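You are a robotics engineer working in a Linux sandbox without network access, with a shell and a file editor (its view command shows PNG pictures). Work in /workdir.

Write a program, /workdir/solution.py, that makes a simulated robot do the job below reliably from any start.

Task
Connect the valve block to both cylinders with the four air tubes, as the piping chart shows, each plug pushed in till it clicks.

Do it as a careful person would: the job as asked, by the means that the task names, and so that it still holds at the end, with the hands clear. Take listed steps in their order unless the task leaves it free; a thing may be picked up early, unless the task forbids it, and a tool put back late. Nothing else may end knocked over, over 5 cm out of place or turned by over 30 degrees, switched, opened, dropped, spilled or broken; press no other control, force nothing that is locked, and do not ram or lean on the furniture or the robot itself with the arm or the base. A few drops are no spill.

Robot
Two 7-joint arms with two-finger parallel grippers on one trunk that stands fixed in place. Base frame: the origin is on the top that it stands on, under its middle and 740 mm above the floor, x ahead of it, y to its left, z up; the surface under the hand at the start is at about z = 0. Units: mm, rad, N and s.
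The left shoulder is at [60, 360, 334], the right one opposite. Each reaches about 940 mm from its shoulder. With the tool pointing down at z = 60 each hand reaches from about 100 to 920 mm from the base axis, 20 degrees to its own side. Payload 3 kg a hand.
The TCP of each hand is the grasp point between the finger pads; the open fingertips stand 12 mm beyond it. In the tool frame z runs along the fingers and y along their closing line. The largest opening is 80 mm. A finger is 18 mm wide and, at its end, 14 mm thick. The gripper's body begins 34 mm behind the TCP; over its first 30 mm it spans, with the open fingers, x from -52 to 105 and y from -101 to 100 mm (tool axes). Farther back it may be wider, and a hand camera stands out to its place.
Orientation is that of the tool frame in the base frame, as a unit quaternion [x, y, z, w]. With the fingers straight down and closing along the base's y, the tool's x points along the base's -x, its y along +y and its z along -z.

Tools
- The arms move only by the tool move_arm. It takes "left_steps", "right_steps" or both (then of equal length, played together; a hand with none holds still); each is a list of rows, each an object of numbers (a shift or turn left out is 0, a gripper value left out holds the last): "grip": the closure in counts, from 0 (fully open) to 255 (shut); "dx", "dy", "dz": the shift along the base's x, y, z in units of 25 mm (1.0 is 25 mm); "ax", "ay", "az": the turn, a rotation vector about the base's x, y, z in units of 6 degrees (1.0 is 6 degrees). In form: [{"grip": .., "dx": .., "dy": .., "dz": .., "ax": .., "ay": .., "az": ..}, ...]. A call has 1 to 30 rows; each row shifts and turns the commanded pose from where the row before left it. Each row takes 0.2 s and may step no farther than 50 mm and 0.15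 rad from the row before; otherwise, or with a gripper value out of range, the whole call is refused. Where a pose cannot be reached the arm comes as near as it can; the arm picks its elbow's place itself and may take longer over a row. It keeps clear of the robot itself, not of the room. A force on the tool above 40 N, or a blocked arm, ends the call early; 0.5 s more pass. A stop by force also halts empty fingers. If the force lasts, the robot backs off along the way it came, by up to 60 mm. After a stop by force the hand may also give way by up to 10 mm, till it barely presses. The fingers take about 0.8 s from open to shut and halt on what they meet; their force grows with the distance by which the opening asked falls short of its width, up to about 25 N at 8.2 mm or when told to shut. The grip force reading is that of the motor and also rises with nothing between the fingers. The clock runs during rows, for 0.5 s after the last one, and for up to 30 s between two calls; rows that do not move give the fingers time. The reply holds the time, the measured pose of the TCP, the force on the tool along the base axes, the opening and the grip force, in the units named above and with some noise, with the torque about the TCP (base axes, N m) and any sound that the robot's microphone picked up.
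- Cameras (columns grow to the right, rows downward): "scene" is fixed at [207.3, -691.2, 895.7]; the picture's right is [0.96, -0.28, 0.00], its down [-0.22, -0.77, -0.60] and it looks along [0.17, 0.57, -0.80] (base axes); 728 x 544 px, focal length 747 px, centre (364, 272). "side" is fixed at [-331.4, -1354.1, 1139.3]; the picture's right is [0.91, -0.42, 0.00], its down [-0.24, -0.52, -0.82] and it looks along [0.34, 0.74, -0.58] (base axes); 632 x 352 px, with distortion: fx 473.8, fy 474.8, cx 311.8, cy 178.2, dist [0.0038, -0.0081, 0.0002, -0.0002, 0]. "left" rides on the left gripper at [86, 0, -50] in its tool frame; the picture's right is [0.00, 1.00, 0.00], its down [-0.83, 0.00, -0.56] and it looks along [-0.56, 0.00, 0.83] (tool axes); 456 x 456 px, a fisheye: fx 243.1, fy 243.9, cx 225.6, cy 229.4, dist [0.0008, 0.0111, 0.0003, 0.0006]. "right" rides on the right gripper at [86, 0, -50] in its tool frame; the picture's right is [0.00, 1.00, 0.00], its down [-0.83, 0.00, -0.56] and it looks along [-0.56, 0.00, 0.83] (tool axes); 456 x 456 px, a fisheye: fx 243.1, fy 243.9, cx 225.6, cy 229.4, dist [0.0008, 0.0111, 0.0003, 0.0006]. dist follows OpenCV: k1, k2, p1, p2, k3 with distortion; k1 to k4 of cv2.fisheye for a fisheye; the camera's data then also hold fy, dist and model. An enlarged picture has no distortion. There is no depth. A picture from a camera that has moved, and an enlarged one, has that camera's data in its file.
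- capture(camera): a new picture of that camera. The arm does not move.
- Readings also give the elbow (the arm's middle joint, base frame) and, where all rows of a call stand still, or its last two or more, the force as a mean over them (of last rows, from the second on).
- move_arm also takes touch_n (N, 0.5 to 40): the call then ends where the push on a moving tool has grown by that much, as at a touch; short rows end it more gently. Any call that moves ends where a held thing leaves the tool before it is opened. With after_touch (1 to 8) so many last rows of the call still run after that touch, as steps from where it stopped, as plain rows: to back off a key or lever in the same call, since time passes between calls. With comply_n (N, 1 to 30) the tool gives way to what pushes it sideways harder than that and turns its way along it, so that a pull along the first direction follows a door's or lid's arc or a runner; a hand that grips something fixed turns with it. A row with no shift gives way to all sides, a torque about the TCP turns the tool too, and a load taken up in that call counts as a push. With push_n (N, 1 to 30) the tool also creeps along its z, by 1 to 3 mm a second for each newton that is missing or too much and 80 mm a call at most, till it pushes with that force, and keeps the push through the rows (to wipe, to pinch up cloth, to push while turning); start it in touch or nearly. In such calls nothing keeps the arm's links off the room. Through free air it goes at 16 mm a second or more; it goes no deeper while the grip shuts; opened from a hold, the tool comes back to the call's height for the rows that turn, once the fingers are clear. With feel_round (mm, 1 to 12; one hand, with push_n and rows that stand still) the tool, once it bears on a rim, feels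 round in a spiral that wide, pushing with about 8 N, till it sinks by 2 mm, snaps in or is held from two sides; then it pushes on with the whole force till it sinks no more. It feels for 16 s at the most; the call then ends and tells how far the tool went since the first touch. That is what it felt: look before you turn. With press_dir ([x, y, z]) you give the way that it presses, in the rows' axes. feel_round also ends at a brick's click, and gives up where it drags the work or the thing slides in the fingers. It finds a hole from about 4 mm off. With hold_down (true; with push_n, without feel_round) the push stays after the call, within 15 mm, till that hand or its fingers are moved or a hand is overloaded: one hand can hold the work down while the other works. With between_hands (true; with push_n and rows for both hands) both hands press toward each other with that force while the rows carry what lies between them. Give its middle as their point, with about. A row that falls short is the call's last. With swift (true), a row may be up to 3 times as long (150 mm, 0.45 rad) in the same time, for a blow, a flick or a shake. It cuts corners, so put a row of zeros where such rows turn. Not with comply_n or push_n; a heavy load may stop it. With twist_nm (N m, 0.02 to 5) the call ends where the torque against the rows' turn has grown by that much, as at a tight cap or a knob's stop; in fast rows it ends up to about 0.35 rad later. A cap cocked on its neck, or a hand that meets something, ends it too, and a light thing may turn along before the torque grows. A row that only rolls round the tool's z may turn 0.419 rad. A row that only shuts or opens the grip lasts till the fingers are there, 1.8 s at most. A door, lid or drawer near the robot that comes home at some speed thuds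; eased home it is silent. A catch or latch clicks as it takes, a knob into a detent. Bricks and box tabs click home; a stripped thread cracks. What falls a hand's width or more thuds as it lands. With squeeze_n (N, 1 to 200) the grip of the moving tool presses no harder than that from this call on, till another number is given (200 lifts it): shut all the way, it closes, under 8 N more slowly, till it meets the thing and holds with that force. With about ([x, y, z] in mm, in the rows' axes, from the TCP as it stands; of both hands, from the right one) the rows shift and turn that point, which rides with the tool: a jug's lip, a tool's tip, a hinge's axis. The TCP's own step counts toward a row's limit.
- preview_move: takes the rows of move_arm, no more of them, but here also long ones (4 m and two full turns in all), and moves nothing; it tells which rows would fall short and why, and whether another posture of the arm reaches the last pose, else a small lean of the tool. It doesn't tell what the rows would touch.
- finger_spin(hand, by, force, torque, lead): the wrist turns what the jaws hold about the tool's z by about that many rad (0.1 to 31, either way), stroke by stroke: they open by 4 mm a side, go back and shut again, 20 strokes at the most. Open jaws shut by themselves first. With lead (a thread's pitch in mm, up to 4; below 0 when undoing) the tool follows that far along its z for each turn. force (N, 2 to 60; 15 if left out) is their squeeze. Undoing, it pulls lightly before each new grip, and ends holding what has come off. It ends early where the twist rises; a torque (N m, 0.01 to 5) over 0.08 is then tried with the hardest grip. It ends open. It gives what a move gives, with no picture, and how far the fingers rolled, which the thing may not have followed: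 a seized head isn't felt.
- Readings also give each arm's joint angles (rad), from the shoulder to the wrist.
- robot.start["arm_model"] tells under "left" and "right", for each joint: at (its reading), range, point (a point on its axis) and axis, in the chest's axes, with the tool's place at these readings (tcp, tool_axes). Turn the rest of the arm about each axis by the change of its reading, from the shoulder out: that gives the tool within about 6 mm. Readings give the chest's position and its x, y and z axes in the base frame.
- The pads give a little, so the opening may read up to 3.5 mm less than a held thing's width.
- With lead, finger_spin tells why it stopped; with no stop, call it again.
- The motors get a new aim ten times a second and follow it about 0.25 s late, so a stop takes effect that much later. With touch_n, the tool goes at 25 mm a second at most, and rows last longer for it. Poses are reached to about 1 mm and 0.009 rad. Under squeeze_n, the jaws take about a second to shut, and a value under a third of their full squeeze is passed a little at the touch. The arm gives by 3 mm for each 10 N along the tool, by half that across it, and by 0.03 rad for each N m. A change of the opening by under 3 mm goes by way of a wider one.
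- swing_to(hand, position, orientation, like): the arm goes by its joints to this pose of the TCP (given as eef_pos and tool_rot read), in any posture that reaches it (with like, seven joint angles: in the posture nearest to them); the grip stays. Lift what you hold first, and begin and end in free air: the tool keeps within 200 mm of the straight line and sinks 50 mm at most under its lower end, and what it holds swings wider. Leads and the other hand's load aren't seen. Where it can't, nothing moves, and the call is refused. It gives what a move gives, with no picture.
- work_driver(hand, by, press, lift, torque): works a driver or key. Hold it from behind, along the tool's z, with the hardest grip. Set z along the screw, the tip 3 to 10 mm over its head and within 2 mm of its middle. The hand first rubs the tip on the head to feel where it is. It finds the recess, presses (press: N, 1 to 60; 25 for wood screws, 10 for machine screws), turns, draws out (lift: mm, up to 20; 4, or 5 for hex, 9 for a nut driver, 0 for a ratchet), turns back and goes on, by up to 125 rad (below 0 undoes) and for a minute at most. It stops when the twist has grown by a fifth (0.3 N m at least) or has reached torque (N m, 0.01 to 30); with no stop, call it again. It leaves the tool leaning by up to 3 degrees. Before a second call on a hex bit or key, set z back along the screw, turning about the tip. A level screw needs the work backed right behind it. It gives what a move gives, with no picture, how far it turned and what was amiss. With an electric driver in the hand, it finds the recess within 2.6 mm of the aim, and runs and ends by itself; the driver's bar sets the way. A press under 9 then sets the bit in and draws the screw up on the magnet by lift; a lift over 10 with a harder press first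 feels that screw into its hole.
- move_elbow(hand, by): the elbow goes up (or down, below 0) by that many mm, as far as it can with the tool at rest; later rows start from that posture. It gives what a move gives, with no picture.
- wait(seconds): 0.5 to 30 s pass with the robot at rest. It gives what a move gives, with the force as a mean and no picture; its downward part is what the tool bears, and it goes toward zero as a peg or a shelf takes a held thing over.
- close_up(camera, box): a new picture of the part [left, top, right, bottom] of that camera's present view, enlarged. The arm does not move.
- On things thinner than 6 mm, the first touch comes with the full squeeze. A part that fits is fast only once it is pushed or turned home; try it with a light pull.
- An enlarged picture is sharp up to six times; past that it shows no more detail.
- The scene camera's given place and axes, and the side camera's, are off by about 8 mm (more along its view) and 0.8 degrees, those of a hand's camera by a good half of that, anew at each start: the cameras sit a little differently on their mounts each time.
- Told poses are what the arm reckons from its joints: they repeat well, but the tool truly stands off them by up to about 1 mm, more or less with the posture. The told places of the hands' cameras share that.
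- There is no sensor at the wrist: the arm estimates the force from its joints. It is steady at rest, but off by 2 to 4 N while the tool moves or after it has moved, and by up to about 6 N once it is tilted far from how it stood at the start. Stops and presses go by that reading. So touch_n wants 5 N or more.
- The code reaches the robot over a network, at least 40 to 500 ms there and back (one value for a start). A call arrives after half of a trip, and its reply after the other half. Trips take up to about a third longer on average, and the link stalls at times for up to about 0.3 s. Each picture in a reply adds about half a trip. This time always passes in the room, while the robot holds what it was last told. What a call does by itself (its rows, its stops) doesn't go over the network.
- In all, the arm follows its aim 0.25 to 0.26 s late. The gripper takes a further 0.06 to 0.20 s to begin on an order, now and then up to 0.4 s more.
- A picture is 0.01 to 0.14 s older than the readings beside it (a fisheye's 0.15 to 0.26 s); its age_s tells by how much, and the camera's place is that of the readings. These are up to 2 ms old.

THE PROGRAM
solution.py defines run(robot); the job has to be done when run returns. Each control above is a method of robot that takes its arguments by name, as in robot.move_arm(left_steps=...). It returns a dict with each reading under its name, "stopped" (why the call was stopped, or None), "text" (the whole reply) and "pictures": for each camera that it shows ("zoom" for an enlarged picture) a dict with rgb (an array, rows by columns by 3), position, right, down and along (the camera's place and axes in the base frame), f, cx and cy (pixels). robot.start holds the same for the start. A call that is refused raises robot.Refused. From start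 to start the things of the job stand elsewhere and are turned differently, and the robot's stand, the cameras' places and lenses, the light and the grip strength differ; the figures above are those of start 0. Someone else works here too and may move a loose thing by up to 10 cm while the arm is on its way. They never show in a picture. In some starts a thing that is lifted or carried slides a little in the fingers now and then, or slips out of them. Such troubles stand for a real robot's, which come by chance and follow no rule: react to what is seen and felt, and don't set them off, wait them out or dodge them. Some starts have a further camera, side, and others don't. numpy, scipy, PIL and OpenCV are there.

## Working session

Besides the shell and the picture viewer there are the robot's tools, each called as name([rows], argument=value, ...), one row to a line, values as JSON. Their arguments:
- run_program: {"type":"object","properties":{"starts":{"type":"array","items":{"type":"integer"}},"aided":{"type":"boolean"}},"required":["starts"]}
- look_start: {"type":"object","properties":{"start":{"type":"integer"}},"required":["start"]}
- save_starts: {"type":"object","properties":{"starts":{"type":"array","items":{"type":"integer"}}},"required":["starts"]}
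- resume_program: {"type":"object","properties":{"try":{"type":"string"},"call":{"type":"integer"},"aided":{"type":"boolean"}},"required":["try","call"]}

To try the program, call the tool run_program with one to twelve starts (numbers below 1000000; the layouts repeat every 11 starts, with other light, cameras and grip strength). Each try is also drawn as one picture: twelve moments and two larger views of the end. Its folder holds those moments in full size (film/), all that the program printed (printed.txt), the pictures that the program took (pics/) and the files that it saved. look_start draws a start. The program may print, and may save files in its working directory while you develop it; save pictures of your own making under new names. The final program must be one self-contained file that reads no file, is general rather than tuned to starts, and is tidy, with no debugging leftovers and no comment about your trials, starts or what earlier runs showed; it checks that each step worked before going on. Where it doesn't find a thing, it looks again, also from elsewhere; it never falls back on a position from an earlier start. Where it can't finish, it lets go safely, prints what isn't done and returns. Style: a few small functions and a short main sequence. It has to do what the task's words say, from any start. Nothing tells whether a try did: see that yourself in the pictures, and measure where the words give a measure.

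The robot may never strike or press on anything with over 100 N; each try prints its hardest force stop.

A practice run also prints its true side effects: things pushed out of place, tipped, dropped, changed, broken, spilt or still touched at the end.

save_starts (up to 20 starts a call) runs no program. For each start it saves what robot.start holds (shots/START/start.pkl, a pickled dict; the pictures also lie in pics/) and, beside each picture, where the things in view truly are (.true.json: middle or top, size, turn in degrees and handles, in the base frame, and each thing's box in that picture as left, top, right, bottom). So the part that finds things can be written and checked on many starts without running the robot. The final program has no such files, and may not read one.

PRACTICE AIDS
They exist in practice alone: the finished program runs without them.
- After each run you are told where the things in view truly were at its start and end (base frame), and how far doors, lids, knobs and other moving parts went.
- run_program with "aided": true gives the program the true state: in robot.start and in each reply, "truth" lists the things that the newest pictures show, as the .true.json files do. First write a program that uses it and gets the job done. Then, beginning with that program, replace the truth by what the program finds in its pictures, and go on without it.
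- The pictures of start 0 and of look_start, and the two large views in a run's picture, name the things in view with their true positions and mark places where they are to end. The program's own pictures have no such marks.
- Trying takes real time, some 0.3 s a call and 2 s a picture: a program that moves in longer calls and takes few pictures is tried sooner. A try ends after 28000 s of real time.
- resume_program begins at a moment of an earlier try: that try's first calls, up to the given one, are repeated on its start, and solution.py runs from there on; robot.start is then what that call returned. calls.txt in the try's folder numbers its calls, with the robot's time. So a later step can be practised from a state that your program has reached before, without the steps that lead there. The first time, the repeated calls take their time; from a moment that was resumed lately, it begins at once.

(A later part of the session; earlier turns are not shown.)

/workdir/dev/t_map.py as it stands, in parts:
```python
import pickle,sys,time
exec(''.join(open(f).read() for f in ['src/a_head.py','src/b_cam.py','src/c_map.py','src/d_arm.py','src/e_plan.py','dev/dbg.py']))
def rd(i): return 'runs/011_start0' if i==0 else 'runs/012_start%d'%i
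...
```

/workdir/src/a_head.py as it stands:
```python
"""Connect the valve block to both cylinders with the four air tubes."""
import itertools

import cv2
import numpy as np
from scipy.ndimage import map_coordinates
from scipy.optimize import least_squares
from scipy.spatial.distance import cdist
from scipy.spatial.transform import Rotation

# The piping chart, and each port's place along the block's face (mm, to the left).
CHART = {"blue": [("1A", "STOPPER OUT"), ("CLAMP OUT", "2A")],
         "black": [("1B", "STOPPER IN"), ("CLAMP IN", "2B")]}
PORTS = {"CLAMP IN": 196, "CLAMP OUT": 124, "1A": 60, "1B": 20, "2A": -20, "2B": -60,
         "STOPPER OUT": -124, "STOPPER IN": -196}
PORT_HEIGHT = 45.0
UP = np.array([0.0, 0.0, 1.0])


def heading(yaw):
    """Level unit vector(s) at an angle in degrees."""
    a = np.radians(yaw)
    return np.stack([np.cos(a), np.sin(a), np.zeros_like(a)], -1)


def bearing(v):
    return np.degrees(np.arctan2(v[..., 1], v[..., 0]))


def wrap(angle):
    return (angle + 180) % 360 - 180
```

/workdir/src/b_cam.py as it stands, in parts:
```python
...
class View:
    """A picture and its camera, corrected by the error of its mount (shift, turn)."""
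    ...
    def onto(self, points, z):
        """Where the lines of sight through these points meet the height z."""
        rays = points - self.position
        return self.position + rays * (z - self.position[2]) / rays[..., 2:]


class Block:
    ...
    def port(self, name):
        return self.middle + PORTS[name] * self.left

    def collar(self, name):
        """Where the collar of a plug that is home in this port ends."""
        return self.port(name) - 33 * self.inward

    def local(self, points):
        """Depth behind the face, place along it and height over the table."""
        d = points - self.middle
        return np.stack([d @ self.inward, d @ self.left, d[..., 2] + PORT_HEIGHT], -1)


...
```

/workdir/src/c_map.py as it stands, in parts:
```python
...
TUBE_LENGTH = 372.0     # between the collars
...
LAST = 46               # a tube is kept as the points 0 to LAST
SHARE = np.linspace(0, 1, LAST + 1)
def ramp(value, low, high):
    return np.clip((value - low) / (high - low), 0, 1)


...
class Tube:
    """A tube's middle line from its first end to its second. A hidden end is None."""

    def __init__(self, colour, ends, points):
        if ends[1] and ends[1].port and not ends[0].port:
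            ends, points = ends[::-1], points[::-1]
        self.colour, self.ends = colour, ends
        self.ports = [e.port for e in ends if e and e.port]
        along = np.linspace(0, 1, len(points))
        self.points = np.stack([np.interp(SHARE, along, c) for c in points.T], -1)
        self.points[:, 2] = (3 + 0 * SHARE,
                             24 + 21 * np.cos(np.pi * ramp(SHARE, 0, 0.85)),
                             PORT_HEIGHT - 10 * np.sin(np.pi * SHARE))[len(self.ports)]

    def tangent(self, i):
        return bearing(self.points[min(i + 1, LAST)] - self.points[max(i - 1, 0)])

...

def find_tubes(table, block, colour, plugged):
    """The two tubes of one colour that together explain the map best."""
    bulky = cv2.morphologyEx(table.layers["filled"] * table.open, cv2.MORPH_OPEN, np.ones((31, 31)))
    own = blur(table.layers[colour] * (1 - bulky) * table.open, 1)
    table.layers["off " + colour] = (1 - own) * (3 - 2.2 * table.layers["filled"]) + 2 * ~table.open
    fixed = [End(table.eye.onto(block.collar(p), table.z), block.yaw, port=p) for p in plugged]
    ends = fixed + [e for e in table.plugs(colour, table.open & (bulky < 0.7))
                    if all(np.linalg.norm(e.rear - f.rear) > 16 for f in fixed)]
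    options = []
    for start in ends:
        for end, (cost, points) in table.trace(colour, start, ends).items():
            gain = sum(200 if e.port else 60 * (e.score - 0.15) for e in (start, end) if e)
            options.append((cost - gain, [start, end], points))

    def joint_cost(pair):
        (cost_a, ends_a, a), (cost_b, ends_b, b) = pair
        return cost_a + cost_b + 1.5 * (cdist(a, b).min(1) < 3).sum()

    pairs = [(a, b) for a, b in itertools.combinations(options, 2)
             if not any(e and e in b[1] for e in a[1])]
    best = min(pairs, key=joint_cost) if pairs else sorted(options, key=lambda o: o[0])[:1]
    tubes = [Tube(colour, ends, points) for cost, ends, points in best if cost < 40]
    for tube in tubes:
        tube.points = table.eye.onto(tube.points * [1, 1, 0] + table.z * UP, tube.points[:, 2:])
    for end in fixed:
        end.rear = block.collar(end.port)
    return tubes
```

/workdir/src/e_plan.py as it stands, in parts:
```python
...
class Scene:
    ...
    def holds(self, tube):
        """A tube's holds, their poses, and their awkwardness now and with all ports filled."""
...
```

```bash
cd /workdir && cp -r src dev/src_old && python - <<'EOF'
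import re
s=open('src/a_head.py').read()
s=s.replace('''import itertools
''','''import itertools
from collections import namedtuple
''')
s=s.replace('''# The piping chart, and each port's place along the block's face (mm, to the left).
CHART = {"blue": [("1A", "STOPPER OUT"), ("CLAMP OUT", "2A")],
         "black": [("1B", "STOPPER IN"), ("CLAMP IN", "2B")]}
''','''# The piping chart. The tubes go in from right to left, so that each has room beside the last.
CHART = [("black", "STOPPER IN", "1B"), ("blue", "STOPPER OUT", "1A"),
         ("blue", "2A", "CLAMP OUT"), ("black", "2B", "CLAMP IN")]
PARTNER = {a: b for _, *pair in CHART for a, b in (pair, pair[::-1])}
COLOUR = {port: colour for colour, *pair in CHART for port in pair}
# Each port's place along the block's face (mm, to the left).
''')
open('src/a_head.py','w').write(s)
s=open('src/c_map.py').read()
a=s.index('    def tangent(self, i):'); b=s.index('def find_tubes')
s=s[:a]+'''        self.holds = None
        balls = [np.c_[self.points, 3 + 0 * SHARE]]
        for end in filter(None, ends):
            middles = end.rear + np.outer([6, 13, 20, 26, 38, 45], heading(end.yaw))
            balls.append(np.c_[middles, [7, 8, 8, 8, 3, 3]])
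        if len(self.ports) == 2:
            a, b = self.points[::3], self.points[::-3]
            balls.append(np.c_[(a + b) / 2, np.full(len(a), 15)])
        self.balls = np.concatenate(balls)      # x, y, z and radius; they also fill a loop

    def tangent(self, i):
        return bearing(self.points[min(i + 2, LAST)] - self.points[max(i - 2, 0)])


'''+s[b:]
s=s.replace('''    def __init__(self, colour, ends, points):
        if ends[1] and ends[1].port and not ends[0].port:''','''    def __init__(self, colour, ends, points, eye=None):
        if ends[1] and ends[1].port and not ends[0].port:''')
s=s.replace('''        self.points[:, 2] = (3 + 0 * SHARE,
                             24 + 21 * np.cos(np.pi * ramp(SHARE, 0, 0.85)),
                             PORT_HEIGHT - 10 * np.sin(np.pi * SHARE))[len(self.ports)]

''','''        heights = (3 + 0 * SHARE, 24 + 21 * np.cos(np.pi * ramp(SHARE, 0, 0.85)),
                   PORT_HEIGHT - 10 * np.sin(np.pi * SHARE))[len(self.ports)]
        if eye:
            self.points = eye.onto(self.points, heights[:, None])
        self.points[:, 2] = heights
''')
s=s.replace('''    tubes = [Tube(colour, ends, points) for cost, ends, points in best if cost < 40]
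    for tube in tubes:
        tube.points = table.eye.onto(tube.points * [1, 1, 0] + table.z * UP, tube.points[:, 2:])
    for end in fixed:
        end.rear = block.collar(end.port)
    return tubes
''','''    for end in fixed:
        end.rear = block.collar(end.port)
    return [Tube(colour, ends, points, table.eye) for cost, ends, points in best if cost < 40]
''')
open('src/c_map.py','w').write(s)
EOF
cat > src/d_arm.py <<'EOF'
# ---------------------------------------------------------------- moving an arm

DOWN = Rotation.from_quat([0, 1, 0, 0])
LOOK = np.array([210.0, 0, 320, 0, -15])
LOOK_JOINTS = [1.0, -0.1, 0.1, 2.3, 0, 1.0, 1.1]


def pose(point, yaw, pitch):
    """A tool pose. The fingers lean by pitch toward yaw; the camera is on the other side."""
    return np.array([*point, yaw, pitch], float)


def raised(p, z):
    return np.array([p[0], p[1], z, p[3], p[4]])


def within_turn(yaw, side):
    """The same direction, counted the way that the left (1) or right (-1) wrist turns to it."""
    return wrap(yaw + 80 * side) - 80 * side


def attitude(p):
    return Rotation.from_euler("yz", [-p[4], p[3]], degrees=True) * DOWN


def row(shift=(0, 0, 0), turn=(0, 0, 0)):
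    values = [*np.divide(shift, 25), *np.divide(turn, np.radians(6))]
    return dict(zip(("dx", "dy", "dz", "ax", "ay", "az"), map(float, values)))


class Arm:
    def __init__(self, robot, side):
        self.robot, self.side, self.name = robot, side, "left" if side > 0 else "right"
        self.reply, self.sounds = robot.start, ""
        self.mount, self.block = np.zeros(6), None

    def call(self, control, **arguments):
        reply = getattr(self.robot, control)(**arguments)
        self.sounds += str(reply.get("heard") or "")
        return reply

    def heard(self, sound):
        """Whether this sound has come since it was last asked for."""
        came, self.sounds = sound in self.sounds, self.sounds.replace(sound, "")
        return came

    def read(self, key):
        return np.array(self.reply[f"{self.name}_{key}"], float)

    def pose(self):
        turn = Rotation.from_quat(self.read("tool_rot"))
        yaw = within_turn(bearing(turn.apply([0, 1, 0])) - 90, self.side)
        lean = turn.apply([0, 0, 1])
        return pose(self.read("eef_pos"), yaw, np.degrees(np.arctan2(lean @ heading(yaw), -lean[2])))

    def rows(self, poses, step, turn_step):
        at, turned = self.pose(), Rotation.from_quat(self.read("tool_rot"))
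        rows = []
        for goal in poses:
            d = goal - at
            n = int(max(np.linalg.norm(d[:3]) / step, np.linalg.norm(d[3:]) / turn_step)) + 1
            for p in np.linspace(at, goal, n + 1)[1:]:
                rows.append(row(d[:3] / n, (attitude(p) * turned.inv()).as_rotvec()))
                turned = attitude(p)
            at = goal
        return rows

    def run(self, rows, **options):
        """Play rows. Gives the reason for an early stop, or None."""
        for i in range(0, len(rows), 30):
            self.reply = self.call("move_arm", **{self.name + "_steps": rows[i:i + 30]}, **options)
            if self.reply["stopped"]:
                break
        return self.reply["stopped"]

    def go(self, *poses, step=40, **options):
        return self.run(self.rows(poses, step, min(8, 2 + step / 5)) + [row()], **options)

    def grip(self, opening):
        self.run([{"grip": int(round(255 * (1 - opening / 80)))}])
        return float(self.read("opening"))

    def can_reach(self, *poses):
        rows = next(r for r in (self.rows(poses, s, s / 3) for s in (60, 90, 135, 200, 1000))
                    if len(r) <= 30)
        reply = self.call("preview_move", **{self.name + "_steps": rows})
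        return "every row is in reach" in reply["text"]

    def to_lookout(self):
        """Go to where the camera sees the whole table, and to the usual posture there."""
        self.go(LOOK)
        try:
            self.reply = self.call("swing_to", hand=self.name, position=LOOK[:3].tolist(),
                                   orientation=attitude(LOOK).as_quat().tolist(), like=LOOK_JOINTS)
        except self.robot.Refused:
            pass

    def park(self):
        self.go(raised(self.pose(), 450), pose([380, 380 * self.side, 600], 0, 0))

    def view(self, box=None):
        if box is None:
            return View(self.call("capture", camera=self.name)["pictures"][self.name], self.mount)
        return View(self.call("close_up", camera=self.name, box=box)["pictures"]["zoom"], self.mount)


EOF
cat > src/e_grip.py <<'EOF'
# ---------------------------------------------------------------- holds and ways

PITCH = 20.0            # lean of the fingers on a plug, which keeps the hand off the valves
HOVER = 130.0
OPENING = {"plug": 22, "tube": 14, "rake": 0}
HOLD = np.dtype([("kind", "U4"), ("at", int), ("side", int), ("grip", float, 5),
                 ("cost", float), ("later", float)])
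HAND = np.array([(x, y, z) for y in np.linspace(-102, 102, 13)
                 for x, z in ((-20, -34), (20, -34), (-30, -60), (30, -60))]
                + [(x, y * side, z) for side in (-1, 1) for x, y, z in
                   ((-52, 16, -42), (-31, 16, -42), (72, 12, -44), (105, 12, -44), (105, 12, -80),
                    (-12, 30, -22), (12, 30, -22), (-9, 16, 12), (9, 16, 12))])


def on_table(point, yaw, pitch):
    """The pose over a point at which the fingertips just clear the table."""
    lean = np.radians(abs(pitch))
    return pose([point[0], point[1], 12 * np.cos(lean) + 9 * np.sin(lean) + 1.3], yaw, pitch)


def on_plug(end, side, pitch):
    return on_table(end.rear + 11.5 * heading(end.yaw), within_turn(end.yaw, side), pitch)


def at_port(block, port, gap, grip):
    """The pose, this far from the face, that lines up a plug which was taken with this grip."""
    return pose(block.port(port) - gap * block.inward + (grip[2] - 7) * UP, block.yaw, grip[4])


def hand_points(poses, points):
    ahead, lean = heading(poses[:, 3]), np.radians(poses[:, 4:])
    axes = [-np.cos(lean) * ahead - np.sin(lean) * UP, heading(poses[:, 3] + 90),
            np.sin(lean) * ahead - np.cos(lean) * UP]
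    return poses[:, None, :3] + np.asarray(points, float) @ np.stack(axes, 1)


def reach_margin(poses, sides):
    """Roughly how far (mm) low poses stay inside the room that the robot's own body leaves."""
    points = hand_points(poses, [(0, y, -70) for y in range(-80, 81, 40)] + [(58, 0, -70), (0, 0, -197)])
    points = points[..., 0] + 1j * points[..., 1] * sides[:, None]
    hand, wrist = points[:, :-1], points[:, -1]
    x, y, yaw, pitch = poses[:, 0], poses[:, 1] * sides, poses[:, 3] * sides, poses[:, 4]
    forearm = np.max([x - 158, y + 60, -182 - y, 2 * abs(yaw + 90) - 50, 100 - 10 * pitch], 0)
    return np.min([abs(hand + 11).min(1) - 86, abs(wrist + 80) - 175,
                   abs(hand - (60 - 360j)).min(1) - 147, abs(wrist - (60 - 360j)) - 190,
                   abs(wrist - (60 + 360j)) - 269, 3 * (60 - yaw), 3 * (yaw + 245),
                   forearm, 3 * forearm], 0)


def holds_of(tube, block):
    """The ways to grip a tube by a plug or by itself, or to rake it away from the block."""
    found = []
    for side in (1, -1):
        for i, end in zip((0, LAST), tube.ends):
            if end and not end.port:
                found += [("plug", i, side, on_plug(end, side, pitch)) for pitch in (PITCH, 0)]
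        for i in range(LAST // 2 + 1 if tube.ports else 2, LAST - 1, 2):
            point, yaw = tube.points[i], within_turn(tube.tangent(i) + 180 * (i < LAST / 2), side)
            if yaw * side < 65:
                found += [("tube", i, side, on_table(point, yaw, pitch)) for pitch in (PITCH, 0)]
            depth = block.local(point)[0]
            if -118 < depth < -20 and not tube.ports:
                behind = point + min(11, -17 - depth) * block.inward
                found.append(("rake", i, side, on_table(behind, block.yaw - 180 * side, -38)))
    return np.rec.array([(*hold, 0, 0) for hold in found], HOLD)


def overhang(at):
    """The length of tube between a hold and the nearer collar."""
    return np.minimum(at, LAST - at) * TUBE_LENGTH / LAST


def crowding(holds, others):
    """For each hold, the cost of other tubes where the fingers go: about 2 for each in the way."""
    poses, kind = holds.grip, holds.kind[:, None]
    front = np.where(kind == "rake", poses[:, :1] - 165, 13)
    width = np.where(kind == "plug", OPENING["plug"], np.where(kind == "tube", OPENING["tube"], 4)) / 2 + 14
    cost = np.zeros(len(holds))
    for other in others:
        centres, radius = other.balls[:, :3], other.balls[:, 3]
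        ahead, aside = (way @ centres.T - (way * poses[:, :3]).sum(1, keepdims=True)
                        for way in (heading(poses[:, 3]), heading(poses[:, 3] + 90)))
        high = centres[:, 2] > 16
        behind = np.where(kind == "rake", -2, -10 - 0.8 * high * poses[:, 4:]) - ahead
        room = np.maximum(np.maximum(behind, ahead - front), abs(aside) - width)
        nose = np.maximum(np.maximum(behind, ahead - 33), abs(aside) - 4)
        room = (np.where(kind == "plug", np.minimum(room, nose), room) - radius - 6 * high).min(1)
        cost += 0.3 * ramp(-room, -25, -3) + (1.5 + len(other.ports)) * ramp(-room, -3, 3)
    return cost


def way_to(grip):
    return [pose([max(grip[0], 190), grip[1], 200], *grip[3:]), raised(grip, HOVER)]


def way_up(low, top, side):
    """The way on which a tube's long tail leaves the table with little sliding. Reversed, it lands."""
    way = []
    for share, height in ((0.05, 0.25), (0.22, 0.44), (0.47, 0.61), (0.73, 0.74), (1, 0.85), (1, 1)):
        p = raised(low + share * (top - low), max(110, height * top[2]))
        p[0] = max(p[0], np.interp(p[2], [200, 340], [168, 130]))
        p[1] = side * min(side * p[1], np.interp(p[2], [200, 280, 390], [40, 70, 160]))
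        if p[2] > 230 and side * p[3] < -45:
            p[1] = side * max(side * p[1], -160 - max(p[0] - 170, 0))
        way.append(p)
    return [raised(low, 110)] + way


def way_over(tube, hold, put, far_end):
    """Lift a loose tube till it hangs free, and lay it down again from far_end to put."""
    tail = TUBE_LENGTH + 55 - overhang(hold.at)
    grip, far = hold.grip, tube.points[LAST if hold.at < LAST / 2 else 0]
    lift = np.clip(grip[:2] + 0.5 * (far - grip[:3])[:2], [170, -130], [230, 130])
    land = far_end.rear - (0.3 * tail - 48) * heading(far_end.yaw)
    up = way_up(grip, pose([*lift, tail + 30], *grip[3:]), hold.side)
    down = way_up(put, pose([*land[:2], tail + 30], within_turn(far_end.yaw + 180, hold.side), put[4]), hold.side)
    return up + down[::-1] + [put]


def way_across(grip, put, height):
    """Carry the free end of a tube that is fast in a port."""
    return [raised(grip, height), pose([max(grip[0], 175), grip[1], height], *grip[3:]),
            pose([max(put[0], 175), put[1], height], *put[3:]), raised(put, height), put]


def bent_shapes():
    """The curves in which the table's friction holds a tube that is fast at one end."""
    loads, ways = np.arange(0.5, 6.1, 0.25), np.radians(np.arange(0, 360, 5))
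    load, way = (a.ravel() for a in np.meshgrid(loads, ways))
    angles, bend = [0 * load], 0 * load
    for _ in range(LAST - 1):
        bend = bend + load * np.sin(angles[-1] - way) / LAST
        angles.append(angles[-1] + bend / LAST)
    steps = heading(np.degrees(np.array(angles[::-1]) - angles[-1]).T) * TUBE_LENGTH / LAST
    return np.concatenate([0 * steps[:, :1], steps.cumsum(1)], 1)


BENT = bent_shapes()


EOF
python - <<'EOF'
import numpy as np
exec(''.join(open('/workdir/src/'+f).read() for f in ['a_head.py','b_cam.py','c_map.py','d_arm.py','e_grip.py']))
loads, ways = np.arange(0.5, 6.1, 0.25), np.arange(0, 360, 5)
load, way = (a.ravel() for a in np.meshgrid(loads, ways))
E=BENT[:,-1,:2]*[-1,1]; H=180-bearing(BENT[:,-1]-BENT[:,-2])
for d in [(-106,283,61),(-232,253,110),(-38,287,53),(-47,209,31),(-142,286,83),(-164,268,81),(-100,283,0),(-90,250,0),(-130,260,0),(-130,285,0),(-100,300,0)]:
    k=np.linalg.norm(E-d[:2],axis=1).argmin(); print(d,E[k].round(),H[k].round(),load[k],way[k])
im=np.full((500,800,3),255,np.uint8)
for k in range(len(E)):
    c=(0,0,255) if load[k]>5 else (0,160,0) if load[k]>4 else (255,0,0) if load[k]>3 else (0,0,0)
    p=np.array([400-E[k,1],100-E[k,0]]); u=heading(H[k])[:2]
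    cv2.line(im,tuple(int(a) for a in p),tuple(int(a) for a in p+6*np.array([-u[1],-u[0]])),c,1)
cv2.circle(im,(400,100),4,(0,0,0),-1)
cv2.imwrite('/workdir/v/o.png',im)
EOF
```

```text
(-106, 283, 61) [-105.  284.] 68.0 5.5 105
(-232, 253, 110) [-232.  254.] 107.0 2.75 90
(-38, 287, 53) [-39. 288.] 54.0 5.0 75
(-47, 209, 31) [-27. 275.] 46.0 6.0 90
(-142, 286, 83) [-146.  288.] 83.0 3.75 85
(-164, 268, 81) [-162.  272.] 81.0 6.0 120
(-100, 283, 0) [-96. 282.] 65.0 5.75 105
(-90, 250, 0) [-88. 281.] 62.0 6.0 105
(-130, 260, 0) [-136.  277.] 74.0 6.0 115
(-130, 285, 0) [-132.  286.] 77.0 4.5 100
(-100, 300, 0) [-100.  299.] 74.0 4.25 55
```

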